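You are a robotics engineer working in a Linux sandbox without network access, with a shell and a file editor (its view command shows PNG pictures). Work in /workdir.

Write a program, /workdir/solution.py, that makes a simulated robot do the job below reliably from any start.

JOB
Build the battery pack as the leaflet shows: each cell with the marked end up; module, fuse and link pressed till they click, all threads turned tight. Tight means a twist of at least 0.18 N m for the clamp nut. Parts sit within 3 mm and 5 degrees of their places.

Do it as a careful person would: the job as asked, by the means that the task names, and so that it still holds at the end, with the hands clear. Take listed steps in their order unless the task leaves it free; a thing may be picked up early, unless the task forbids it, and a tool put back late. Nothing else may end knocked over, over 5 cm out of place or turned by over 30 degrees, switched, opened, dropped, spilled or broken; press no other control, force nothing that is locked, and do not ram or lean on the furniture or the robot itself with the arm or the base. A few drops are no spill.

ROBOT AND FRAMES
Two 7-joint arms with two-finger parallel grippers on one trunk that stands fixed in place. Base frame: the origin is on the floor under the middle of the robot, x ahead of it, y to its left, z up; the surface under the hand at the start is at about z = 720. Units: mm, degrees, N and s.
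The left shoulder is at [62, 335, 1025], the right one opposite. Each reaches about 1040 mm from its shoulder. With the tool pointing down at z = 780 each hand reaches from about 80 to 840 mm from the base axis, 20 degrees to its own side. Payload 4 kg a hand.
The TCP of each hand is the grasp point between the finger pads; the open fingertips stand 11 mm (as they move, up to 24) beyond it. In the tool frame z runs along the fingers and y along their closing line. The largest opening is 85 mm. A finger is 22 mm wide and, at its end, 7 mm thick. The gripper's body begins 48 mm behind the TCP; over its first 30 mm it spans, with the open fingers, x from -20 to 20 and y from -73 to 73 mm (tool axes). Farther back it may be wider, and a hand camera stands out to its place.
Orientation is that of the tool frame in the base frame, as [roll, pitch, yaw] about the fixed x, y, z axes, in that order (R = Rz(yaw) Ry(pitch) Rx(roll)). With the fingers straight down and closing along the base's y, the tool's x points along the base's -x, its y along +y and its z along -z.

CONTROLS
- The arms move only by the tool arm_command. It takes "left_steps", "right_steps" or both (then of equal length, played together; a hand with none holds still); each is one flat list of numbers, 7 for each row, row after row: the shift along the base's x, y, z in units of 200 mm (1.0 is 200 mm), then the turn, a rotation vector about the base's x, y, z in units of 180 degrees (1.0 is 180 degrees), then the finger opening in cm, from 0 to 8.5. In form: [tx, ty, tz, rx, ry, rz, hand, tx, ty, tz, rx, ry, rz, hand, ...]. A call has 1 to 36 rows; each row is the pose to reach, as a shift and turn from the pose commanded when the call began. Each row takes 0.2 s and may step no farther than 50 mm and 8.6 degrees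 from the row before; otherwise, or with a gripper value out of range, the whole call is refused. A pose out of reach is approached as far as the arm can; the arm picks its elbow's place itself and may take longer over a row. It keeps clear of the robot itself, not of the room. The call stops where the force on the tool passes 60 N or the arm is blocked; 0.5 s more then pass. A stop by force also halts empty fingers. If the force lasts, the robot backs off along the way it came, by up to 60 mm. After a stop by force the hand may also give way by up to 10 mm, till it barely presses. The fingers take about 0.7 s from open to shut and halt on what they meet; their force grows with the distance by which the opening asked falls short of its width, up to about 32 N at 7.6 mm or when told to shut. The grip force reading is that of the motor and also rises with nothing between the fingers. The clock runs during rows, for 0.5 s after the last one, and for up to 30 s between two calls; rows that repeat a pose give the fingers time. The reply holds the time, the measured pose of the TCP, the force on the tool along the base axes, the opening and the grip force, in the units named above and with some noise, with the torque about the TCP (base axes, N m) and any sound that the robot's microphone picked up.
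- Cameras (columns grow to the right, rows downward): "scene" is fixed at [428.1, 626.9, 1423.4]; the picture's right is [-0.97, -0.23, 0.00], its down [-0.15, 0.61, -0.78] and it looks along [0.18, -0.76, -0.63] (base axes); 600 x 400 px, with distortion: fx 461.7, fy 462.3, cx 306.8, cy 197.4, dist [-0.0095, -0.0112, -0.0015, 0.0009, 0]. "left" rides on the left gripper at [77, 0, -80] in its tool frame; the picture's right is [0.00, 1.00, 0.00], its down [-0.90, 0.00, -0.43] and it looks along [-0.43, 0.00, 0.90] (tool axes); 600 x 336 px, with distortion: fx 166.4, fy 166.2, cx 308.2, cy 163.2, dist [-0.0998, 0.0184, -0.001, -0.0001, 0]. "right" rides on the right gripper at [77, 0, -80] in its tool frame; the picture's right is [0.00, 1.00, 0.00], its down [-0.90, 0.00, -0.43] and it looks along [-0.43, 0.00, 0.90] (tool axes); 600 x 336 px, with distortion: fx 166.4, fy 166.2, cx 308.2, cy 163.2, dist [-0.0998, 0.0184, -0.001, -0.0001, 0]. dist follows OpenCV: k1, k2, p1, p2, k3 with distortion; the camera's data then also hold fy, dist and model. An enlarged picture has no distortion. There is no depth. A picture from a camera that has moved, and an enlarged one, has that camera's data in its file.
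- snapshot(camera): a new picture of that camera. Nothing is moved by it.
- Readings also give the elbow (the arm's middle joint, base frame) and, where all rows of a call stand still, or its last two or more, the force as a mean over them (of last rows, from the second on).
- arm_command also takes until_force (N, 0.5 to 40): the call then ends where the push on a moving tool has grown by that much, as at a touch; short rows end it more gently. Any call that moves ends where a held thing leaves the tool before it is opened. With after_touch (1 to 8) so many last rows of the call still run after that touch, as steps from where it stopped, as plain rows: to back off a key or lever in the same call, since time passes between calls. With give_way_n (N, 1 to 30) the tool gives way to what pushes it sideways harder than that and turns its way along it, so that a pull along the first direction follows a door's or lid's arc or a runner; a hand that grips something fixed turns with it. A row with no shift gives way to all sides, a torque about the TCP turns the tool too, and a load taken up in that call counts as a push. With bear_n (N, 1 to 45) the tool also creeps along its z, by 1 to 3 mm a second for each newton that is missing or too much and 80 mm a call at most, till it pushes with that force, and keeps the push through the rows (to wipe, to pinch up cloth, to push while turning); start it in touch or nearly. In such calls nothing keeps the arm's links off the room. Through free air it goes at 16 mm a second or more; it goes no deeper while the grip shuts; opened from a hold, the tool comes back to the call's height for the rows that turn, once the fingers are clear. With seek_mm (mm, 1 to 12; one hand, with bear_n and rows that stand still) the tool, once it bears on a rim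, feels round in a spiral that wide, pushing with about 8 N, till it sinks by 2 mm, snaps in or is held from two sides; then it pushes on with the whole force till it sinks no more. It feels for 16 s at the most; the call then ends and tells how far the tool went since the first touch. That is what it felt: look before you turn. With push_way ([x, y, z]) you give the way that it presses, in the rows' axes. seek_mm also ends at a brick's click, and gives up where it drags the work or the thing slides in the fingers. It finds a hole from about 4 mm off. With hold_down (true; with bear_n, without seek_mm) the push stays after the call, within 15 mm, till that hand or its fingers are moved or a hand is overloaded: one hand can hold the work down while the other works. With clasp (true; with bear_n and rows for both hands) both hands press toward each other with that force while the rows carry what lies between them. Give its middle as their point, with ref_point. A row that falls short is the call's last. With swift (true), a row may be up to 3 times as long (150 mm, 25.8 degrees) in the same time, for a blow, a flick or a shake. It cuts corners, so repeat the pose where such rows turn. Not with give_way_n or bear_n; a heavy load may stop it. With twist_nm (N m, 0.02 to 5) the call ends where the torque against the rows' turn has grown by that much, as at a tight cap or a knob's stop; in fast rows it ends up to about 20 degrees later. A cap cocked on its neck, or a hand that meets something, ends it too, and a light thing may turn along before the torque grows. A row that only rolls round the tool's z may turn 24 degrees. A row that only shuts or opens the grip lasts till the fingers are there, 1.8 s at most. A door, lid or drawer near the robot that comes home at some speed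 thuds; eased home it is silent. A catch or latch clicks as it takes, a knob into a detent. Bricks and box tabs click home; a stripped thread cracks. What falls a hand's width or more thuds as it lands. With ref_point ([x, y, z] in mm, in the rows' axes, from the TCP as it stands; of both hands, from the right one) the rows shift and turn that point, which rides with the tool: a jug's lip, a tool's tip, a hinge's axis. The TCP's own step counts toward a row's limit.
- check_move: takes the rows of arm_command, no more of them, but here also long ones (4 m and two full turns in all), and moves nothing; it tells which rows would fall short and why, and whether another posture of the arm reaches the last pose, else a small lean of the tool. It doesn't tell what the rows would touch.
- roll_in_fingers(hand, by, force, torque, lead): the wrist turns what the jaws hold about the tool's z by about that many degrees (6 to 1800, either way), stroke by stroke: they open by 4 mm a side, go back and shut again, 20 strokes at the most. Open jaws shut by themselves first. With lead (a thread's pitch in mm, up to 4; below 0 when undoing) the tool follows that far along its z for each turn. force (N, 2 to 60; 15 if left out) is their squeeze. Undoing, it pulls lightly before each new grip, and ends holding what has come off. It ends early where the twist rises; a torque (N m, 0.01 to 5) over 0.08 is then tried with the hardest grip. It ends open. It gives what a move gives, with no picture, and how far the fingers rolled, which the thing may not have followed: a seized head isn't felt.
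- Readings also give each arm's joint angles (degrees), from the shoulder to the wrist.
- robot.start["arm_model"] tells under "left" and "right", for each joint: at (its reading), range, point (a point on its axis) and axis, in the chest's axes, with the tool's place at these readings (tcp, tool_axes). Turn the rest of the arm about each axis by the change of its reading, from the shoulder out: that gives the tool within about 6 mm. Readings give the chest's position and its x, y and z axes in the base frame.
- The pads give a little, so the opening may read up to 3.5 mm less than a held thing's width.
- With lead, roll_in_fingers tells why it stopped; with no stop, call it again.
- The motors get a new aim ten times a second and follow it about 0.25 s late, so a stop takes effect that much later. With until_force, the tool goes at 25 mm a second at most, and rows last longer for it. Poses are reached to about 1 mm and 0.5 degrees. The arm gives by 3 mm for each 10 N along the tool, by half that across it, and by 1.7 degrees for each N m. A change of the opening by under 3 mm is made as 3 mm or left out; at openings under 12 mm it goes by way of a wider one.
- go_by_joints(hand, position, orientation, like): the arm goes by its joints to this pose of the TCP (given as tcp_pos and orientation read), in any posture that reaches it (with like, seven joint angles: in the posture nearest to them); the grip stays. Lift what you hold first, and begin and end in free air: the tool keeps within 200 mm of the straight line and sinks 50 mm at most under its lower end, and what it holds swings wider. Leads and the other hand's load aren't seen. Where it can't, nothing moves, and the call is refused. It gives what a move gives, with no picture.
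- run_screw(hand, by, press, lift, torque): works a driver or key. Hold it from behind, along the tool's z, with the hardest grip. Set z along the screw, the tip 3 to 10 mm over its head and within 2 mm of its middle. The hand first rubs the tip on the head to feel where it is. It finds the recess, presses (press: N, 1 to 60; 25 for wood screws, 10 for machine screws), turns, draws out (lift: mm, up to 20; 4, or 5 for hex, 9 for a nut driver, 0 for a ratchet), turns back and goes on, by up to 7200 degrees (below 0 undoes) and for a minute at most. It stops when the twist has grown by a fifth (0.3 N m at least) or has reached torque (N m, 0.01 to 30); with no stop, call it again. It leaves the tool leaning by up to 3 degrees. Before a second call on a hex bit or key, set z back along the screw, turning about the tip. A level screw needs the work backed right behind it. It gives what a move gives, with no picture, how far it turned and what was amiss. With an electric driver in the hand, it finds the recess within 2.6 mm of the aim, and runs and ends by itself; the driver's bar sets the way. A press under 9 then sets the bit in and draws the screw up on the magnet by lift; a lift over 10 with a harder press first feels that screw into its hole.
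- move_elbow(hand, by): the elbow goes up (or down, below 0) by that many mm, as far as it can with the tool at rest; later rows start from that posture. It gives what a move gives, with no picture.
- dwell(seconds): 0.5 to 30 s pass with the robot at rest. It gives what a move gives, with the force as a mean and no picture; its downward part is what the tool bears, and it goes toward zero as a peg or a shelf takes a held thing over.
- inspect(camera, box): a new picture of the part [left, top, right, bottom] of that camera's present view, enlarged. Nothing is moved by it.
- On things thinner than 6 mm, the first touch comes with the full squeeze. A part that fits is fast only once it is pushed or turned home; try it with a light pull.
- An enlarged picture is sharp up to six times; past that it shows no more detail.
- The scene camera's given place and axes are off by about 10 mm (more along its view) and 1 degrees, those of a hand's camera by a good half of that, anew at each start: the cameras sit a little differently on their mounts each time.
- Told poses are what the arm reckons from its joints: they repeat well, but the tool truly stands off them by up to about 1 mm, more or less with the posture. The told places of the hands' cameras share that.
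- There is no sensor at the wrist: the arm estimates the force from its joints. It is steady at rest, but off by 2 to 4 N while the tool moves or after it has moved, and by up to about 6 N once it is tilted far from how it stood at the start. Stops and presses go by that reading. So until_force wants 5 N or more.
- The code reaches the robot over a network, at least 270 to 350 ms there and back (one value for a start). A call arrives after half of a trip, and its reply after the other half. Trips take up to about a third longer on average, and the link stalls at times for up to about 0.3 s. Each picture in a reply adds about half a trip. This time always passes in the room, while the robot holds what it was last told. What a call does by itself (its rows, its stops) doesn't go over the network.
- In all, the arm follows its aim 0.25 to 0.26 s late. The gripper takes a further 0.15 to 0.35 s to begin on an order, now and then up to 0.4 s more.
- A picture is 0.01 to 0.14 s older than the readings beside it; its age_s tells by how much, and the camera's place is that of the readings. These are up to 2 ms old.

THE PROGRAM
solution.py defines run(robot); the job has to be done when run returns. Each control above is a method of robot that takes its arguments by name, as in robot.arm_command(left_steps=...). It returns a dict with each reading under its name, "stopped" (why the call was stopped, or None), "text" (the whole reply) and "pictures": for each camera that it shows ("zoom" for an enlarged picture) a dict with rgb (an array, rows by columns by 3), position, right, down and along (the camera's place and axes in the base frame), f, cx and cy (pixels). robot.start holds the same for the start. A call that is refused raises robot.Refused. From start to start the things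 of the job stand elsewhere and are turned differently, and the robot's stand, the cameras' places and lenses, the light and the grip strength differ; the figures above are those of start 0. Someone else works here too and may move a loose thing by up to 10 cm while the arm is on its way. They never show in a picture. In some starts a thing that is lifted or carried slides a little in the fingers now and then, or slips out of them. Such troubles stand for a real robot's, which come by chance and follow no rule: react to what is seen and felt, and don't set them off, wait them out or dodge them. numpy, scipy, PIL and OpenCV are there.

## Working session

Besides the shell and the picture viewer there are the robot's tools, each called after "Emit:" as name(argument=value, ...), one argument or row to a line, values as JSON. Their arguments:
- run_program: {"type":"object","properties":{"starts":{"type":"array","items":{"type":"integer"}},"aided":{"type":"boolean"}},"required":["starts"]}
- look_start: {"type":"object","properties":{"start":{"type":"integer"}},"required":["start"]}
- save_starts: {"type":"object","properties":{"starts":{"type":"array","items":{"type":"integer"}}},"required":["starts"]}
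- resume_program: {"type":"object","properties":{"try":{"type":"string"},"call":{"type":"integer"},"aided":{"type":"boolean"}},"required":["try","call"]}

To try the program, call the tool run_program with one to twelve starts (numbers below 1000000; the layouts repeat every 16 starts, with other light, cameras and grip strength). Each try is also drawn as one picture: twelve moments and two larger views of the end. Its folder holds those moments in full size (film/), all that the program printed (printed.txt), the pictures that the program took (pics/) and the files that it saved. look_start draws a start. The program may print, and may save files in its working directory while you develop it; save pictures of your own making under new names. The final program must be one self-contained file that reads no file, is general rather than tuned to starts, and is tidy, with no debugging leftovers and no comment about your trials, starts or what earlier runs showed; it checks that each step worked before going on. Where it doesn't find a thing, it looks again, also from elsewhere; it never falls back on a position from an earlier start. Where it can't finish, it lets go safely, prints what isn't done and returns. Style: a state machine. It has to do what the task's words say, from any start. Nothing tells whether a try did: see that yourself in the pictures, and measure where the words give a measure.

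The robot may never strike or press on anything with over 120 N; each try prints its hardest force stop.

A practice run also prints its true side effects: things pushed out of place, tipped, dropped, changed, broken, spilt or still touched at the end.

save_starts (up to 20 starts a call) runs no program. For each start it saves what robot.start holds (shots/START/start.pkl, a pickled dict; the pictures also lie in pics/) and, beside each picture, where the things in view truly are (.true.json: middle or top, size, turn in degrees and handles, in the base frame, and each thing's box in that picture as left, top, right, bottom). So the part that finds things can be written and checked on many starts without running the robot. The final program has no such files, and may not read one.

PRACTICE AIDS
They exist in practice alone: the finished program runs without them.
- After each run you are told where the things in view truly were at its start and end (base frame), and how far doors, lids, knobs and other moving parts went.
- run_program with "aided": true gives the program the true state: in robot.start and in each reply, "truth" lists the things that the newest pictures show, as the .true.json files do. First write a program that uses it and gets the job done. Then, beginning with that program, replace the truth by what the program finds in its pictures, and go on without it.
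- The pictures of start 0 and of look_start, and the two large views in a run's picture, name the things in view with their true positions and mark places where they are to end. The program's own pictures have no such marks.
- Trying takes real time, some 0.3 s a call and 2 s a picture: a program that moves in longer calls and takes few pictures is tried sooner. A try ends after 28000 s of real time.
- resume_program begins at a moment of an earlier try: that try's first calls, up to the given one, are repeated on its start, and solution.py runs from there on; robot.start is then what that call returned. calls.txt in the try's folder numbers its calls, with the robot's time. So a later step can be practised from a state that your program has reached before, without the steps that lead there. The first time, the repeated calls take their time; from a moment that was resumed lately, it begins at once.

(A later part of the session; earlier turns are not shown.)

View /tmp/fit.png

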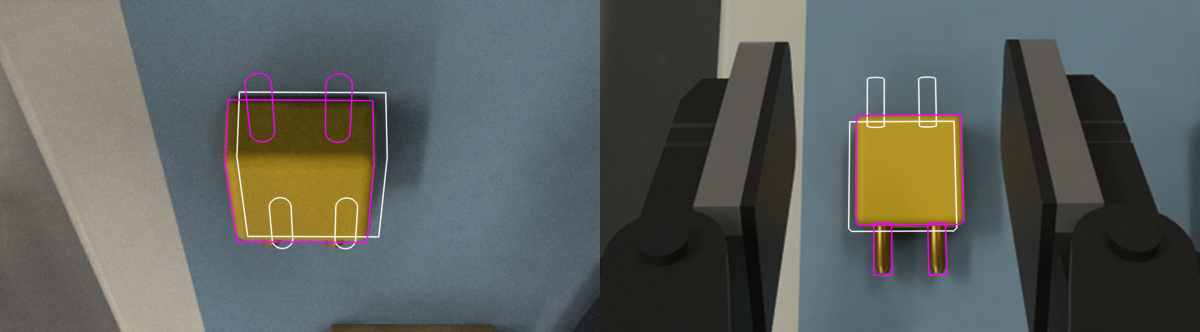

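```bash
cd /workdir; ls; wc -l src/*
```

```text
bak
pics
runs
shots
solution.py
src
start0
tools
v
   152 src/a_base.py
   203 src/b_parts.py
   106 src/c_view.py
   354 src/c_vision.py
   138 src/c_zbench.py
   245 src/d_hand.py
   232 src/e_plan.py
   172 src/f_world.py
   559 src/g_build.py
  2161 total
026_start3: whole job done (in pieces). recover/move_back/ghosts/shunned written. Link snap 20-32N. Next: broad aided runs (starts 320+layout), look at slips.
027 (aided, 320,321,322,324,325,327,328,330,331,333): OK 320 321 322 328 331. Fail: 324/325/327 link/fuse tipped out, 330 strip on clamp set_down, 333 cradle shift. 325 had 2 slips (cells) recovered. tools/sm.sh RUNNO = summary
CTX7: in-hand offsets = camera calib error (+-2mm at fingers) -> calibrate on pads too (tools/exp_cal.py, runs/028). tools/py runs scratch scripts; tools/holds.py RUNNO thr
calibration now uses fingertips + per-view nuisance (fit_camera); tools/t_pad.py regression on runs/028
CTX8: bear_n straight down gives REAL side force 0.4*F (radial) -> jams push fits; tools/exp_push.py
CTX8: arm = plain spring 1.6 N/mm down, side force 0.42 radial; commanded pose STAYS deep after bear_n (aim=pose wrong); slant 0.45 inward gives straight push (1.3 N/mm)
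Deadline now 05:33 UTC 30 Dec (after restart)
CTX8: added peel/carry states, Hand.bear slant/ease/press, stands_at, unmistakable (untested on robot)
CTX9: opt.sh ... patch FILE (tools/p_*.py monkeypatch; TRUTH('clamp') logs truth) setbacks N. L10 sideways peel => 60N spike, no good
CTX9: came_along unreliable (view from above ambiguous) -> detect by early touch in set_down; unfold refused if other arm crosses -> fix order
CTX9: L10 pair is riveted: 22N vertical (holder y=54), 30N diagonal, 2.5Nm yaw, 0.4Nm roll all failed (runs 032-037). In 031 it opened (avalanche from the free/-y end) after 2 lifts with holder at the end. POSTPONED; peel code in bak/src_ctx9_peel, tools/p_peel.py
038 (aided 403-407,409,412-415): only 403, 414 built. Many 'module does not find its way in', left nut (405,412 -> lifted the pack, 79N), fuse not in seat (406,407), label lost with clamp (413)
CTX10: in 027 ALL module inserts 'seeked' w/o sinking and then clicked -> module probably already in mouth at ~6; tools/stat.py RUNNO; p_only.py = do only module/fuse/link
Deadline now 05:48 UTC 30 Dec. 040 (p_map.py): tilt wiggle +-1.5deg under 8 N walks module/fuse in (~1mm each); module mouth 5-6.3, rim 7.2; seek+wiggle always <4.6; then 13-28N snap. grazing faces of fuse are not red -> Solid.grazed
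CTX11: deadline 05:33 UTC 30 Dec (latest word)
CTX11: insert split into insert/work_in (rock), check_seat state, Seat.rim/mouth/run_down; tools/ed.py (sub, between) for edits
041 (aided 432-434,436-440,443-445,447): 7/12. Fail: 434,443 left nut fell after screw_on; 437 cell fell near boards; 444 module stops 5.5; 445 strip no hold
CTX11: posts are +-107 (truth 214 apart); lath under strip unseen at first survey; nut seek can fall off post (height -5)
ctx12: tool offset (camera.offset) added to calibration: big gain. spin_for re-plan, stepped press, covered ground.
ctx13: end grips for lying cells, tip_over idea for inverted nut/module
047: end grip works (437)
048 (aided 464-472,477-479): 9/12. 465 module, 469 fuse fell on cradle, 472 clamp 48 off
CTX13: slides (3-5mm) go along gravity; along the camera's line of sight they are invisible (465 module, 469 fuse) -> seek falls off socket. Plan: rock pre-compensation, seek travel guard, sight cost, nut rolls in x, clamp length test, tip_over
ctx14: implemented rock preshift, sight cost, seek guard, overhang, skyline 100. Slips-out hit only the first ~10 picks (cells, clamp)
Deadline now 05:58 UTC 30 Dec
ctx14: L10 CREEPS under sustained squeeze across both edges at the deep end (049): opens like scissors in ~60 s. tools/p_l10.py
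051: L10 parts by squeeze deep end then open end, but strip SPRINGS off. Sight cost made link restage forever; astray guard lifted pack (485,491)
```

```bash
cd /workdir; sed -n 1,420p src/g_build.py
```

```text
# ---------------------------------------------------------------- the state machine

CRUISE = TABLE + 118          # gripper and load cross the bench above this height
MOST_SETBACKS, MOST_CHOICES = 14, 60    # without a seat being done
PITCH = 1.0

# Yaw, lean, aim in front of the label, and height of the poses from which a camera is calibrated.
LABEL_STATIONS = [(0, 10, 0, 880), (45, 25, 0, 890), (70, -10, 30, 880), (110, -35, 30, 880), (165, -25, 50, 880)]
# Position, yaw and lean of the left hand's poses for looking over the bench; the right hand mirrors them.
FRONT_STATIONS = [((600, 400, 910), 0, 0), ((600, 130, 910), 0, 0), ((650, 40, 890), 0, 10)]
BACK_STATIONS = [((620, 200, 910), 130, -15), ((640, 420, 910), 170, -15)]
OUTER_STATIONS = [((620, 570, 910), 120, -10), ((610, 560, 900), 20, 5)]


class Builder:
    """Each state is a method that returns the next state; a Setback leads to the state recover."""

    def __init__(self, robot):
        self.robot = robot
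        self.hands = [Hand(robot, "left"), Hand(robot, "right")]
        self.world = World(self.hands)
        self.move = self.hand = self.held = None      # the move under way, its hand, and the part's pose in that
        self.seat = self.subject = None               # the seat being worked on, and the part to be examined next
        self.examined = set()
        self.setbacks = self.choices = self.done = self.surveys = self.retries = 0

    def run(self):
        state = self.unfold
        while state:
            try:
                state = state()
            except (Setback, self.robot.Refused, ValueError, IndexError) as trouble:
                print(f"Setback in {state.__name__}: {trouble}")
                self.setbacks += 1
                state = self.recover if self.setbacks <= MOST_SETBACKS else None if state == self.finish else self.finish
        undone = [seat.name for seat in self.world.seats if not seat.done]
        print("Not done: " + ", ".join(undone) if undone else "The battery pack is built.")

    # -- looking

    def look_from(self, hand, stations):
        """Wide views from the stations, which lie a little elsewhere on each round."""
        views, wander = [], 25 * np.sin(self.surveys * np.array([2.0, 2.7, 0.0]))
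        for (x, y, z), yaw, lean in stations:
            hand.travel(pointing(wander + (x, y * hand.side, z), yaw * hand.side, lean), CRUISE)
            views.append(hand.look())
        return views

    def spot_cradle(self, hand, views):
        """Searches the views for the cradle, and goes to the likeliest places till it can read the label."""
        area = grid(spaced(480, 820, 4), spaced(-340, 340, 4))
        turns = [frame(yaw=yaw) for yaw in spaced(-45, 45, 5)]
        found = [entry for view in views for entry in search(CRADLE, [view], area, [(PLATE, turns)], 2)]
        found += [(0.6, self.world.cradle.pose)] if self.world.cradle else []
        for _, pose in sorted(found, key=lambda entry: -entry[0])[:4]:
            hand.travel(hand.viewpoint(pose[:3, 3], 0, 10, 880), CRUISE)
            view = hand.look(apply(pose, LABEL_CORNERS * [2, 1.55, 1]))
            for sighting in (sight_label(view, pose @ frame(y=aside)) for aside in (0, -48, 48)):
                if unmistakable(sighting):
                    return Part(CRADLE, sighting[0])
        raise Setback("the cradle was not seen")

    def calibrate(self, hand, label_views, tip_views):
        """Finds where the hand's camera truly sits, and how much higher the arm stands than it reckons."""
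        camera, pose = hand.camera, self.world.cradle.pose
        for tips in [[]] + [tip_views] * 3:
            found = [(view, sight_label(view, pose)) for view in label_views]
            found = [(view, sighting[1]) for view, sighting in found if sighting]
            if len(found) < 3:
                raise Setback("the cradle's label could not be read")
            pose = fit_camera(camera, found, pose, tips)
            for view in label_views:
                view.refresh()
        camera.rise = LABEL_HEIGHT - pose[2, 3]
        hand.aim, self.world.cradle.pose = hand.pose, shifted(pose, UP * camera.rise)
        hand.calibrated = True

    def sight_cradle(self, hand, tool):
        """Measures the cradle's pose anew, from near this tool pose where the fingers leave the label in view."""
        near = self.world.cradle.pose.copy()
        near[2, 3] = LABEL_HEIGHT
        screens = [(np.eye(4), gripper_boxes(max(hand.opening, hand.width))[:11])]
        screens += [(self.held, bounds(self.move.part.kind.corners))] if self.holding else []
        steps = grid(spaced(-160, 40, 40), spaced(-120, 120, 40), [0], [0], [0], spaced(-80, 80, 40))
        poses = np.array([hand.within_reach(stepped(tool, step)) for step in steps])
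        marks = np.array([readable_marks(hand.camera, inv(near) @ pose, screens) for pose in poses])
        costs = excess(-marks, -7, 1.5) + hand.strain(poses) + norm(steps / ([120] * 5 + [25]), axis=1)
        for _ in range(2):
            vantage = poses[np.argmin(costs + hand.misgivings(poses))]
            hand.travel(vantage, CRUISE, self.load)
            view = hand.look(apply(near, LABEL_CORNERS))
            sighting = sight_label(view, near)
            if unmistakable(sighting) or sighting and norm(step_between(near, sighting[0])[[0, 1, 5]]) < 8:
                self.world.cradle.pose = fit_label(view, sighting[1], near)
                return
            costs += 5 * (norm(poses[:, :3, 3] - vantage[:3, 3], axis=1) < 50)
        raise Setback("the cradle is not where it was")

    def close_views(self, part):
        """Looks closely at a part from two sides."""
        hand = self.hands[bool(part.pose[1, 3] < 0)]
        self.call_up(hand, 85)
        around = part.pose[:3, 3] + grid(*[[-1, 1]] * 3) * ((130, 130, 10) if part.kind.long else (42, 42, 10))
        height, views = max(CRUISE + 30, part.pose[2, 3] + 80), []
        for yaw, lean in ((0, 15), (150, -25)):
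            hand.travel(hand.viewpoint(part.pose[:3, 3], yaw * hand.side, lean, height), CRUISE)
            views.append(hand.look(around))
        return views

    def confirm(self, part, views, guess, play, reach=2.0):
        """The pose of a loose part as these close views show it."""
        pose, score, share = fit_part(part.kind, views, guess, play, reach)
        if score + share < 0.55:
            self.world.ghosts.append(part)
            raise Setback(f"the {part.kind.name} is not where it was")
        return pose

    def check_hold(self):
        """Sees where the part sits in the fingers; it can slide and turn in the plane of the pads, and a nut rolls."""
        hand, kind = self.hand, self.move.part.kind
        if not self.holding:
            raise Setback(f"the {kind.name} has slipped out of the fingers")
        view = hand.look(apply(hand.pose @ self.held, kind.corners * ([2, 1.1, 2] if kind.long else 1.5)))
        best, least = None, -1.0
        for slide, turn, reach in ((0.5, 0.15, 2), (3.5, 0.5, 4), (3.5, 6, 4)):
            if least < (0.6 if kind is CELL else 1):
                play = [max(slide, 2 * (kind is NUT)), 0.1, slide, 0.05, turn, 0.05]
                pose, share = fit_outline(kind, [view], view.tool @ self.held, play, view.tool[:3, :3], reach)
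                if best is None or share > max(least, 0.45):
                    best, least = pose, share + 0.15
        self.held = inv(view.tool) @ best

    # -- handling

    def other(self, hand):
        return self.hands[hand is self.hands[0]]

    def park(self, hand):
        goal = pointing((400, 520 * hand.side, 1020), 30 * hand.side)
        if norm(hand.aim[:3, 3] - goal[:3, 3]) > 10:
            hand.travel(goal, CRUISE)

    def call_up(self, hand, opening):
        """Parks the other hand and sets this one's opening for its next move."""
        self.park(self.other(hand))
        hand.opening = opening

    @property
    def holding(self):
        return self.held is not None and self.hand.width > 6

    @property
    def load(self):
        """The held part's corners in the tool frame."""
        return apply(self.held, self.move.part.kind.corners) if self.holding else NO_POINTS

    @property
    def goal(self):
        """The tool pose at which the held part is in its seat."""
        return self.world.cradle.pose @ self.move.within @ inv(self.held)

    @property
    def height(self):
        """How far the held part is above its seat."""
        return self.hand.pose[2, 3] - self.goal[2, 3]

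    @property
    def foot(self):
        """The held part's frame, shifted down to the level of its lowest point."""
        pose = self.hand.pose @ self.held
        return shifted(pose, UP * (apply(self.hand.pose, self.load)[:, 2].min() - pose[2, 3]))

    def above(self, tool):
        """The pose over this one at which gripper and load clear all that is on the bench."""
        points = np.vstack([box_corners(gripper_boxes(self.hand.width)), self.load])
        return shifted(tool, UP * max(CRUISE - 6 - apply(tool, points)[:, 2].min(), 0))

    def reach_for(self, hand, tool, what, slack=1.5):
        """Lowers the open fingers round something, ready to stop at a touch."""
        if hand.feel(tool) and hand.pose[2, 3] > tool[2, 3] + slack:
            hand.shunned.append(tool)
            raise Setback(f"the fingers met something beside the {what}")

    def grasp(self, hand, grip, pose):
        """Shuts the fingers on the part that stands at this pose; they open again if it is not there."""
        off = step_between(np.eye(4), inv(pose @ grip.tool) @ hand.pose) * [1, 0, 1, 0, 1, 0]
        opening = hand.opening
        hand.set_opening(0)
        width = hand.width
        if not -4.5 < width - grip.width < 3:
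            hand.set_opening(opening)
            hand.shunned.append(hand.aim)
            raise Setback(f"the fingers shut to {width:.0f} mm, not to {grip.width:.0f} mm")
        self.hand, self.held = hand, inv(grip.tool @ stepped(np.eye(4), off))

    def let_go(self, stroke):
        hand, self.held = self.hand, None
        hand.set_opening(self.move.place.grip.width + stroke)
        hand.lift(HOVER)

    def settle(self):
        """Pushes the held part down lightly, rocking it unless it is nearly at the bottom."""
        if self.height > 2:
            self.hand.rock(self.foot, self.move.part.kind.size)
        else:
            self.hand.bear(9, [self.hand.aim] * 3, slant=0)

    def set_fingertips(self, hold, margin=0.0):
        """Sets a hand's shut fingertips on a spot, which may be higher than supposed by the margin."""
        hand = hold.hand
        hand.opening = 0
        hand.travel(shifted(hold.tool, UP * HOVER), CRUISE)
        hand.move(shifted(hold.tool, UP * (margin + 15)), 15)
        hand.feel(shifted(hold.tool, -UP * 4), shift=2.5)
        if not -4 < hand.pose[2, 3] - hold.tool[2, 3] < margin + 4:
            hand.shunned.append(hold.tool)
            raise Setback("the fingertips did not come down where they should")

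    def roll(self, hand, seat, degrees, torque):
        """Turns a nut down till the torque is reached. Returns how far the fingers rolled, and whether it was."""
        rolled = 0.0
        while degrees - rolled > 90:
            hand.use("roll_in_fingers", by=degrees - rolled, force=20, torque=torque, lead=PITCH)
            stroke = abs(hand.reply["fingers rolled"])
            rolled += stroke
            seat.run_down += PITCH * stroke / 360
            if hand.reply["stopped"] or stroke < 5:
                slipped_at = re.search(r"slip, at about ([\d.]+) N m", hand.reply["text"])
                return rolled, float(slipped_at[1]) > 0.8 * torque if slipped_at else "torque asked for" in hand.reply["text"]
        return rolled, False

    # -- states

    def unfold(self):
        for hand in sorted(self.hands, key=lambda hand: hand.side * hand.aim[1, 3]):
            hand.go_home()
        return self.survey

    def survey(self):
        """Looks over the bench with both hands, and calibrates their cameras on the first round."""
        world, views, thorough = self.world, [], self.surveys > 0
        for hand in self.hands:
            self.call_up(hand, 85)
            views += self.look_from(hand, FRONT_STATIONS)
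            if not hand.calibrated:
                balance_colours(hand.camera, views[-3:])
            if hand is self.hands[0]:
                world.cradle = self.spot_cradle(hand, views[-2:])
            labels, tips = [], []
            for yaw, lean, ahead, height in LABEL_STATIONS[::2 if hand.calibrated else 1]:
                target = apply(world.cradle.pose, (-ahead, 0, 0))
                hand.travel(hand.viewpoint(target, yaw * hand.side, lean, height), CRUISE)
                views.append(hand.look())
                if not hand.calibrated:
                    labels.append(hand.look(apply(world.cradle.pose, LABEL_CORNERS * [2, 1.1, 1])))
                    tips.append(hand.look(apply(hand.pose, ROUND_FINGERTIPS)))
            if labels:
                self.calibrate(hand, labels, tips)
            views += self.look_from(hand, BACK_STATIONS + OUTER_STATIONS * thorough)
        for view in views:
            view.refresh()
        world.take_stock(views, thorough)
        self.examined.clear()
        self.surveys += 1
        return self.choose

    def choose(self):
        world = self.world
        done = sum(seat.filled + seat.done for seat in world.seats)
        if done > self.done:
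            self.done, self.setbacks, self.choices = done, 0, 0
        self.choices += 1
        seat = next((seat for seat in world.seats if not seat.done), None)
        if not seat or self.choices > MOST_CHOICES:
            return self.finish
        if seat.kind is NUT:
            seat = next((nut for nut in world.seats if nut.kind is NUT and not nut.filled), seat)
        self.seat = seat
        if seat.filled:
            return self.tighten if seat.kind is NUT else self.press_home
        if all(part.kind is not seat.kind for part in world.loose):
            return self.check_seat
        unseen = [part for part in world.loose if part not in self.examined and not part.plain_to_see]
        self.subject = next((part for part in unseen if part.kind is seat.kind), None)
        if not self.subject and seat.kind is NUT and world.posts_too_far():
            self.subject = next(iter(unseen), None)
        if not self.subject:
            self.move, self.retries = seat.kind is NUT and world.cradle_move() or world.next_move(seat), 0
            if not self.move:
                raise Setback(f"no way was found to bring the {seat.name} to its seat")
            self.subject = next((part for part in unseen if part is self.move.part), None)
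        if self.subject:
            return self.examine
        return self.draw_cradle if self.move.part is world.cradle else self.drag if self.move.dragged else self.fetch

    def examine(self):
        part = self.subject
        views = self.close_views(part)
        for view in views:
            self.world.bench.carve(view)
        part.pose = settled(part.kind, self.confirm(part, views, part.pose, resting_play(part.kind, part.pose), 4))
        self.examined.add(part)
        return self.choose

    def fetch(self):
        """Hovers over the part, measures its place once more, and picks it up."""
        pick, part = self.move.pick, self.move.part
        hand = pick.hand
        self.call_up(hand, pick.grip.width + PICK_STROKE)
        hand.travel(shifted(pick.tool, UP * HOVER), CRUISE)
        view = hand.look(np.vstack([part.points + shift for shift in grid([-14, 14], [-14, 14], [0])]))
        part.pose = self.confirm(part, [view], pick.pose, level_play(part.kind, pick.pose, 4, 6))
        step = step_between(pick.pose, part.pose)
        if norm(step[:3]) > 5 or norm(step[3:]) > 10:
            return self.choose
        tool = part.pose @ pick.grip.tool
        hand.move(shifted(tool, UP * 45))
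        self.reach_for(hand, tool, part.kind.name)
        self.grasp(hand, pick.grip, part.pose)
        hand.move(shifted(hand.aim, UP * HOVER), 10)
        return self.hand_over if self.move.meeting else self.insert if self.move.seat else self.set_down

    def hand_over(self):
        giving, taking = self.move.meeting
        giver, taker = giving.hand, taking.hand
        giver.travel(giving.pose @ inv(self.held), CRUISE, self.load)
        self.check_hold()
        cell = giver.pose @ self.held @ inv(giving.pose) @ taking.pose
        away = cell[:3, 2] * np.sign(taking.grip.tool[2, 3])
        taker.opening = taking.grip.width + 20
        taker.travel(shifted(cell @ taking.grip.tool, away * 110), CRUISE)
        try:
            taker.move(shifted(cell @ taking.grip.tool, away * 45))
            view = taker.look(apply(cell, CELL.corners * [3, 3, 1.3]))
            cell, share = fit_outline(CELL, [view], cell, [1, 1, 1, 0.3, 0.3, 0.05], cell[:3, :3])
            if share < 0.15:
                raise Setback("the cell is not in the giving hand")
            taker.move(shifted(cell @ taking.grip.tool, away * 35))
            if taker.feel(cell @ taking.grip.tool):
                raise Setback("the taking hand met something")
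            self.grasp(taker, taking.grip, cell)
            giver.set_opening(giving.grip.width + 20)
        finally:
            idle = self.other(self.hand)
            idle.move(shifted(idle.aim, away * (110 if idle is taker else -110)), 20)
            self.park(idle)
        return self.insert

    def set_down(self):
        hand, move = self.hand, self.move
        hand.travel(self.above(move.place.tool), CRUISE, self.load)
        self.check_hold()
        tool = move.place.pose @ inv(self.held)
        hand.move(shifted(tool, UP * 40), 20)
        hand.feel(shifted(tool, -UP * 1.5), force=6)
        if hand.pose[2, 3] > tool[2, 3] + 2.5 + 0.5 * self.retries and self.retries < 5:
            hand.shunned.append(move.place.tool)
            raise Setback(f"the {move.part.kind.name} came down on something")
        move.part.pose = move.place.pose
        self.let_go(PICK_STROKE)
        return self.recover if move.retreat else self.choose

    def drag(self):
        """Draws a part that cannot be gripped where it lies to where it can."""
        move, hand = self.move, self.move.pick.hand
        shift = (move.place.pose - move.pick.pose)[:3, 3]
        self.call_up(hand, 0)
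        self.set_fingertips(move.pick)
        hand.bear(7, [hand.aim] * 4 + hand.line(hand.aim, shifted(hand.aim, shift), 3))
        hand.ease()
        hand.lift(HOVER)
        self.setbacks += 1
        return self.unfold

    def draw_cradle(self):
        """Takes the cradle by its fuse socket and draws it over the mat."""
        move, cradle = self.move, self.world.cradle
        hand, grip = move.pick.hand, move.pick.grip
        self.call_up(hand, grip.width + PICK_STROKE)
        self.sight_cradle(hand, shifted(move.pick.tool, UP * 130))
        tool = cradle.pose @ grip.tool
        hand.travel(shifted(tool, UP * 90), CRUISE)
        hand.move(shifted(tool, UP * 45), 20)
        self.reach_for(hand, tool, "socket", 2)
        self.grasp(hand, grip, cradle.pose)
        stuck = hand.feel(shifted(hand.aim, (move.place.pose - cradle.pose)[:3, 3] * [1, 1, 0]), force=20)
        cradle.pose = hand.pose @ self.held
        self.let_go(PICK_STROKE)
        self.sight_cradle(hand, shifted(hand.aim, UP * 70))
        if stuck:
            raise Setback("the cradle ran into something")
        return self.choose

    def insert(self):
        """Measures cradle and held part from just beside the seat, and lowers the part till it touches."""
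        hand, seat = self.hand, self.move.seat
        self.sight_cradle(hand, self.above(self.goal))
        self.check_hold()
        within = self.world.spin_for(self.move, self.held)
        if within is not None:
            self.move.within = within
        elif norm(step_between(self.held, inv(self.move.place.grip.tool))) > 4:
            self.retries += 2
            raise Setback(f"the {seat.name} has slid too far in the fingers")
        tool = self.goal
        hand.travel(hand.within_reach(self.above(tool), LONGEST_REACH), CRUISE - 8, self.load)
        hand.move(shifted(tool, UP * max(seat.rim + 12, min(self.height, 55))), 20)
        hand.clicked = False
        if not hand.feel(shifted(tool, UP * (seat.rim + 2.5))):
            hand.feel(shifted(tool, -UP * 2), force=8, shift=1.5)
        if not self.holding or self.height > seat.rim + 4:
            hand.shunned.append(tool)
            raise Setback(f"the {seat.name} met something over its seat")
        return self.work_in

    def work_in(self):
        """Rocks the part under a light push, and feels round for the way in if that is not enough."""
        hand, cradle, seat = self.hand, self.world.cradle, self.move.seat
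```

```bash
cd /workdir; sed -n 420,560p src/g_build.py; cat src/d_hand.py
```

```text
        hand, cradle, seat = self.hand, self.world.cradle, self.move.seat
        mouth = max(seat.mouth, self.height - (seat.rim - seat.mouth) - 0.7)
        self.settle()
        if self.height > mouth and not hand.clicked:
            hand.bear(9, [hand.aim] * 2, slant=0, seek_mm=4 if seat.kind is CELL or seat.kind.long else 2.5)
            strayed = (hand.pose - self.goal)[:3, 3] * [1, 1, 0]
            if seat.kind in PUSH_FITS and norm(strayed) > 3.3 and not hand.clicked:
                self.retries += 2
                raise Setback(f"the {seat.name} has gone astray beside its socket")
            cradle.pose = shifted(cradle.pose, 0.8 * strayed)
            self.settle()
        hand.ease()
        if not hand.clicked and not (-3.8 if seat.kind is NUT else -6) < self.height < mouth:
            hand.shunned.append(self.goal)
            raise Setback(f"the {seat.name} stopped {self.height:.1f} mm over its seat")
        return self.screw_on if seat.kind is NUT else self.press if seat.kind in PUSH_FITS else self.release

    def screw_on(self):
        """Runs a nut down to just above the strip; run further, it would lever up the other end."""
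        self.held = None
        self.roll(self.hand, self.move.seat, 4.3 * 360, torque=0.06)
        return self.release

    def tighten(self):
        """One hand holds the cradle down while the other turns its nut tight."""
        world = self.world
        hand = next(hand for hand in self.hands if not world.nut_of(hand).fast)
        holder, seat = self.other(hand), world.nut_of(hand)
        self.call_up(hand, GRIPS[NUT][0].width + PICK_STROKE)
        turning = Planner(self.hands, NUT, world.bench.wood).places(world.pose_of(seat), hand.side)
        if not turning:
            raise Setback(f"the {seat.name} is out of reach")
        within = inv(world.cradle.pose) @ turning[0].tool
        self.sight_cradle(hand, hand.within_reach(shifted(turning[0].tool, UP * 50)))
        tool = world.cradle.pose @ within
        hand.travel(hand.within_reach(shifted(tool, UP * 30), LONGEST_REACH), CRUISE - 8)
        self.set_fingertips(world.fingertip_hold([holder], apply(world.cradle.pose, (-22, 106 * holder.side, 0))))
        holder.bear(20, [holder.aim] * 8, hold_down=True)
        self.reach_for(hand, tool, seat.name, 2)
        rolled, seat.fast = self.roll(hand, seat, 5 * 360, torque=0.3)
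        hand.lift(30)
        holder.ease()
        holder.lift(HOVER)
        if not seat.fast:
            raise Setback(f"the {seat.name} does not get tight")
        if rolled > 150:
            world.nut_of(holder).fast = False
        return self.choose

    def press(self):
        """Presses the held part into its socket; a leaning hand, which turns under load, only sets it firmly."""
        hand, seat = self.hand, self.move.seat
        hand.press((12, 18) if abs(self.move.place.grip.lean) > 30 else (12, 17, 22, 27, 32), self.goal, self.foot)
        if not hand.clicked:
            self.check_hold()
            if angle((hand.pose @ self.held)[:3, 2], UP) > 7:
                raise Setback(f"the {seat.name} has turned in the fingers")
        return self.release

    def release(self):
        hand, seat, part = self.hand, self.move.seat, self.move.part
        part.pose = hand.pose @ (inv(self.move.place.grip.tool) if self.held is None else self.held)
        self.let_go(RELEASE_STROKE if seat.kind is not NUT else PICK_STROKE)
        view = hand.look(apply(part.pose, part.kind.corners * ([2, 1.3, 2] if part.kind.long else [2, 2, 1.2])))
        if part.kind is CLAMP and norm(overhang(view, part.pose)) > 18:
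            part.pose = shifted(part.pose, overhang(view, part.pose))
            self.examined.discard(part)
            return self.choose
        self.world.loose.remove(part)
        seat.fast = seat.kind in PUSH_FITS and hand.clicked
        seat.filled = stands_at(part.kind, [view], part.pose) or seat.fast or seat.kind is CELL
        return self.choose if seat.filled else self.check_seat

    def check_seat(self):
        """Looks closely at the seat: its part is in it, lies askew on it and counts as loose, or is gone."""
        seat = self.seat
        part = Part(seat.kind, shifted(self.world.pose_of(seat), UP * min(seat.mouth / 2, 2)))
        views = self.close_views(part)
        seat.filled = stands_at(part.kind, views, part.pose)
        if not seat.filled:
            seat.run_down = 0.0
            lean = 2 if part.kind.long else 8
            part.pose, share = fit_outline(part.kind, views, part.pose, [3, 3, 5, lean, 8, lean / 2], reach=4)
            if share < 0.45:
                raise Setback(f"the {seat.name} is not in its seat")
            self.world.loose.append(part)
            self.examined.add(part)
        return self.choose

    def press_home(self):
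        """Presses on the top of a part with shut fingers till it clicks, or has twice been felt to be home."""
        world, seat = self.world, self.seat
        hold = world.fingertip_hold(self.hands, Part(seat.kind, world.pose_of(seat)).top)
        hand = hold.hand
        self.call_up(hand, 0)
        self.sight_cradle(hand, shifted(hold.tool, UP * 110))
        hold = world.fingertip_hold([hand], Part(seat.kind, world.pose_of(seat)).top)
        hand.clicked = False
        self.set_fingertips(hold, seat.rim)
        hand.press((20, 32, 45), hand.pose, hand.pose @ frame(z=tip_length(0)))
        seat.felt_home += hand.pose[2, 3] < hold.tool[2, 3] + 1.5
        hand.lift(HOVER)
        seat.fast = hand.clicked or seat.felt_home > 1
        if not seat.fast:
            hand.shunned.append(hold.tool)
        return self.choose if seat.fast else self.check_seat

    def recover(self):
        """Lifts the hands clear. A part still held is tried once more or put down; then the robot looks round."""
        if not self.holding:
            self.held = None
        for hand in self.hands:
            hand.ease()
            if hand.aim[2, 3] < CRUISE + 30:
                hand.lift(CRUISE + 40 - hand.aim[2, 3])
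        if self.holding:
            self.retries += 1
            receiver = self.hand is self.move.place.hand
            if self.retries < 3 and self.move.seat:
                return self.insert if receiver else self.hand_over
            move = self.world.move_aside(self.move.part, picks=[self.move.place if receiver else self.move.pick])
            self.move = move or Move(self.move.part, self.move.pick, self.move.pick, 0)
            self.move.retreat = True
            return self.set_down
        for hand in self.hands:
            hand.back_off()
        return self.unfold

    def finish(self):
        """Clears the hands; a part still held is first lowered till it stands on something."""
        if self.holding:
            self.hand.feel(shifted(self.hand.aim, UP * (TABLE - self.hand.aim[2, 3])), force=6)
            self.let_go(PICK_STROKE)
        for hand in self.hands:
            self.park(hand)
        return None


def run(robot):
    Builder(robot).run()

# ---------------------------------------------------------------- one arm with its gripper and camera

UPPER_ARM, FOREARM, WRIST_TO_TCP = 420.8, 314.4, 309.5
LONGEST_REACH = 727.0
ELBOW_SWINGS = np.arange(0.0, 61.0, 10.0)
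ROW_SHIFT, ROW_TURN, MOST_ROWS = 45.0, 8.0, 36
# A hand that pushes down gives like a spring, upward and away from its shoulder.
STIFFNESS, SLANT = 1.6, 0.45


def swing_and_twist(pose):
    """The tool's tilt from straight down as a rotation vector, and its turn about its own axis."""
    tilt = unit(np.cross(-UP, pose[:3, 2])) * angle(-UP, pose[:3, 2])
    upright = stepped(pose, np.r_[0, 0, 0, -tilt])
    return tilt, heading(upright) + 180


class Hand:
    def __init__(self, robot, name):
        self.robot, self.name = robot, name
        self.side = 1 if name == "left" else -1
        self.shoulder = np.array([62.0, 335.0 * self.side, 1025.0])
        self.reply = robot.start
        self.aim = self.told_pose       # the pose last commanded
        self.opening = min(self.width, 85.0)
        self.camera = Camera(robot.start["pictures"][name], self.aim)
        self.calibrated = False
        self.clicked = False
        self.shunned = []               # tool poses at which something went wrong

    def call(self, control, **arguments):
        reply = getattr(self.robot, control)(**arguments)
        self.clicked |= bool(re.search("heard:.*(click|snap)", reply["text"]))
        return reply

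    def reading(self, key):
        return self.reply[f"{self.name}_{key}"]

    @property
    def told_pose(self):
        return frame(*self.reading("tcp_pos"), *self.reading("orientation"))

    @property
    def pose(self):
        return self.camera.true_tool(self.told_pose)

    @property
    def width(self):
        return self.reading("width")

    @property
    def outward(self):
        """The level direction from the shoulder to the tool."""
        return unit((self.aim[:3, 3] - self.shoulder) * [1, 1, 0])

    # -- what the arm can reach

    def wrist_joints(self, poses):
        """Reach, and joints 5 to 7 for each swing of the elbow, at each of these tool poses."""
        along, closing = poses[:, None, :3, 2], poses[:, None, :3, 1]
        arm = poses[:, None, :3, 3] - WRIST_TO_TCP * along - self.shoulder
        reach = norm(arm, axis=-1, keepdims=True)
        way, length = arm / reach, np.clip(reach, 150, UPPER_ARM + FOREARM - 1)
        outward = self.side * unit(np.cross(UP, way))
        swings = np.radians(ELBOW_SWINGS)[:, None]
        aside = np.cos(swings) * self.side * np.cross(way, outward) + np.sin(swings) * outward
        ahead = (length ** 2 + UPPER_ARM ** 2 - FOREARM ** 2) / (2 * length)
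        elbow = ahead * way + np.sqrt(UPPER_ARM ** 2 - ahead ** 2) * aside
        forearm = unit(length * way - elbow)
        hinge = unit(np.cross(forearm, along))
        return (reach[:, 0, 0], angle_about(forearm, unit(np.cross(elbow, forearm)), hinge),
                angle(forearm, along), self.side * angle_about(along, hinge, -closing))

    def strain(self, poses, unwound=False):
        """How awkward each pose is for the arm: 0 is easy, 1 is near a limit, over 4 out of reach."""
        reach, fifth, sixth, seventh = self.wrist_joints(np.asarray(poses))
        if unwound:
            seventh = np.unwrap(seventh, period=360, axis=0)
            seventh += 360 * np.round((self.reading("joint angles")[6] - seventh[0]) / 360)
        wrist = (excess(np.abs(fifth), 80, 40) + excess(-sixth, -40, 12) + excess(sixth, 100, 7)
                 + excess(np.abs(seventh), 140, 15) + (ELBOW_SWINGS / 80) ** 2)
        stretch = excess(reach, 560, 250) + excess(reach, 690, 30) + excess(reach, 722, 3) + excess(-reach, -330, 35)
        return wrist.min(axis=1) + stretch + excess(-self.side * np.asarray(poses)[:, 1, 3], 90, 130)

    def misgivings(self, poses):
        """A penalty for each pose that is like one at which something went wrong."""
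        return sum(0.8 * ((norm(poses[:, :3, 3] - bad[:3, 3], axis=1) < 10) & (dot(poses[:, :3, 0], bad[:3, 0]) > 0.94))
                   for bad in self.shunned)

    def within_reach(self, pose, most=LONGEST_REACH - 10):
        """The pose, drawn toward the shoulder at its height as far as the reach demands."""
        arm = pose[:3, 3] - WRIST_TO_TCP * pose[:3, 2] - self.shoulder
        over = norm(arm[:2]) - np.sqrt(max(most ** 2 - arm[2] ** 2, 1))
        return shifted(pose, -max(over, 0) * unit(arm * [1, 1, 0]))

    def can_follow(self, poses):
        every = int(np.ceil(len(poses) / MOST_ROWS))
        return "fall short" not in self.call("check_move", **self.rows(poses[::-every][::-1]))["text"]

    # -- moving

    def rows(self, poses):
        rows, last, told = [], np.zeros(3), inv(self.camera.offset)
        for pose in poses:
            shift, turn = np.split(step_between(self.aim @ told, pose @ told), 2)
            last = min(turn, turn - 360 * unit(turn), key=lambda turn: norm(turn - last))
            rows += [*shift / 200, *last / 180, self.opening / 10]
        return {f"{self.name}_steps": [float(value) for value in rows]}

    def follow(self, poses, **options):
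        """Plays the poses as rows. Returns why the arm stopped, or None."""
        for first in range(0, len(poses), MOST_ROWS):
            part = poses[first:first + MOST_ROWS]
            self.reply = self.call("arm_command", **self.rows(part), **options)
            stopped = self.reply["stopped"]
            if stopped:
                way = unit((part[-1] - self.aim)[:3, 3])
                reached = shifted(self.aim, way * dot(way, (self.pose - self.aim)[:3, 3]))
                self.aim = reached if "row's line" in stopped else self.pose
                return stopped
            self.aim = part[-1]
        return None

    def use(self, control, **arguments):
        self.reply = self.call(control, hand=self.name, **arguments)
        self.aim = self.pose

    @staticmethod
    def line(start, goal, shift=ROW_SHIFT):
        step = step_between(start, goal)
        count = max(1, int(np.ceil(max(norm(step[:3]) / shift, norm(step[3:]) / ROW_TURN))))
        return [stepped(start, step * (row + 1) / count) for row in range(count)]

    def play(self, poses):
        """Follows poses through free air, where the readings also tell what has truly been commanded."""
        stopped = self.follow(poses)
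        if stopped:
            raise Setback(f"the {self.name} arm was held up: {stopped}")
        error = step_between(self.aim, self.pose)
        self.aim = stepped(self.aim, error * (1 if norm(error) > 2.5 else 0.35))

    def move(self, goal, shift=ROW_SHIFT):
        """A straight move through free air."""
        self.play(self.line(self.aim, goal, shift))

    def lift(self, height):
        self.move(self.within_reach(shifted(self.aim, UP * height), LONGEST_REACH), 8)

    def feel(self, goal, force=8, shift=4.5):
        """A slow straight move that ends at a touch. Tells whether there was one."""
        return bool(self.follow(self.line(self.aim, goal, shift), until_force=force))

    def bear(self, force, poses, slant=SLANT, **options):
        """Pushes down with this force while following the poses. The slant keeps the push upright."""
        way = -UP - slant * self.outward
        if not self.follow(poses, bear_n=force, push_way=unit(way).tolist(), **options):
            sprung = self.reading("force")[2] / (STIFFNESS * (1 - SLANT * slant))
            self.aim = shifted(self.aim, way * (self.aim[2, 3] - self.pose[2, 3] + sprung))
            if "seek_mm" in options:
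                self.aim[:2, 3] = self.pose[:2, 3]

    def rock(self, foot, size):
        """Tilts a held part to and fro about its foot under a light push, which walks it in where it jams."""
        tilts = [np.r_[0, 0, 0, way * min(1.5, 60 / span) * axis]
                 for axis, span in zip(foot[:3, :2].T, size[1::-1]) for way in (1, 1, -1, -1) * 2]
        poses = [stepped(foot, tilt) @ inv(foot) @ self.aim for tilt in tilts] + [self.aim] * 3
        self.bear(8, [shifted(pose, -1.2 * self.outward) for pose in poses], slant=0)

    def ease(self):
        """Takes the push off and leaves the tool where it stands."""
        self.follow(self.line(self.aim, self.pose, 5))

    def press(self, forces, goal, foot):
        """Pushes with one force after the other till there is a click.

        The wrist gives under the load; it is turned back about the foot to the orientation of the goal.
        """
        for force in forces:
            if not self.clicked:
                turn = np.clip(step_between(self.pose, goal) * [0, 0, 0, 1, 1, 0], -2, 2)
                self.bear(force, [stepped(foot, turn) @ inv(foot) @ self.aim] * 12)
        self.ease()

    def set_opening(self, opening):
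        self.opening = float(np.clip(opening, 0, 85))
        self.follow([self.aim])

    def routes(self, goal, floor, load):
        """Paths to the goal on which gripper and load cross above the floor, the easiest first."""
        points = np.vstack([box_corners(gripper_boxes(max(self.opening, self.width))), load])
        tilt, twist = swing_and_twist(self.aim)
        last_tilt, last_twist = swing_and_twist(goal)
        turn = (last_twist - twist + 180) % 360 - 180
        step, found = goal[:3, 3] - self.aim[:3, 3], []
        for turn in (turn, turn - np.copysign(360, turn)):
            count = int(np.ceil(max(norm(step) / 40, np.hypot(turn, norm(last_tilt - tilt)) / 7.5, 1)))
            path = [self.aim]
            for share in np.linspace(0, 1, count + 1):
                pose = pointing(self.aim[:3, 3] + share * step, twist + share * turn)
                pose = stepped(pose, np.r_[0, 0, 0, tilt + share * (last_tilt - tilt)])
                pose = shifted(pose, UP * max(floor - apply(pose, points)[:, 2].min(), 0))
                path += self.line(path[-1], self.within_reach(pose, LONGEST_REACH), 30 if share == 0 else ROW_SHIFT)
            path += self.line(path[-1], goal, 20)
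            found.append((self.strain(path, unwound=True).max() + count / 30, path[1:]))
        return [path for _, path in sorted(found, key=lambda route: route[0])]

    def travel(self, goal, floor, load=NO_POINTS):
        """Goes up, across and down to the goal; by way of home if the arm's posture allows no other route."""
        path = next(filter(self.can_follow, self.routes(goal, floor, load)), None)
        if not path:
            self.back_off()
            self.go_home()
            path = next(filter(self.can_follow, self.routes(goal, floor, load)), None)
        if not path:
            self.shunned.append(goal)
            raise Setback(f"the {self.name} arm has no way to {goal[:3, 3].round()}")
        self.play(path + [goal] * 2)

    def back_off(self):
        """Goes up and toward the robot, well clear of the bench."""
        x, _, z = self.aim[:3, 3]
        self.move(self.within_reach(shifted(self.aim, UP * max(900 - z, 0))), 20)
        self.move(self.within_reach(shifted(self.aim, (min(520 - x, 0), 0, max(1000 - self.aim[2, 3], 0)))))

    def go_home(self):
        self.use("go_by_joints", position=[480, 330 * self.side, 1040], orientation=[180, 0, 180 + 40 * self.side],
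                 like=[-15, 30, -20, 80, 10, 75, 120])

    # -- looking

    def viewpoint(self, target, yaw, lean, height, aside=10.0):
        """Tool pose at this height from which the target lies that many degrees off the camera's axis."""
        pose = pointing((0, 0, height), yaw, lean)
        eye = pose @ self.camera.on_tool
        sight = (eye @ frame(roll=aside))[:3, 2]
        spot = eye[:3, 3] + sight * (target[2] - eye[2, 3]) / sight[2]
        return self.within_reach(shifted(pose, target - spot))

    def look(self, points=None):
        """An enlarged picture that takes in these points, or all that the fingers leave free."""
        box = [100, 0, 500, 225] if points is None else self.camera.box_round(self.pose, points)
        picture = self.call("inspect", camera=self.name, box=[float(edge) for edge in box])["pictures"]["zoom"]
        return View(picture, self.camera, self.width)
```

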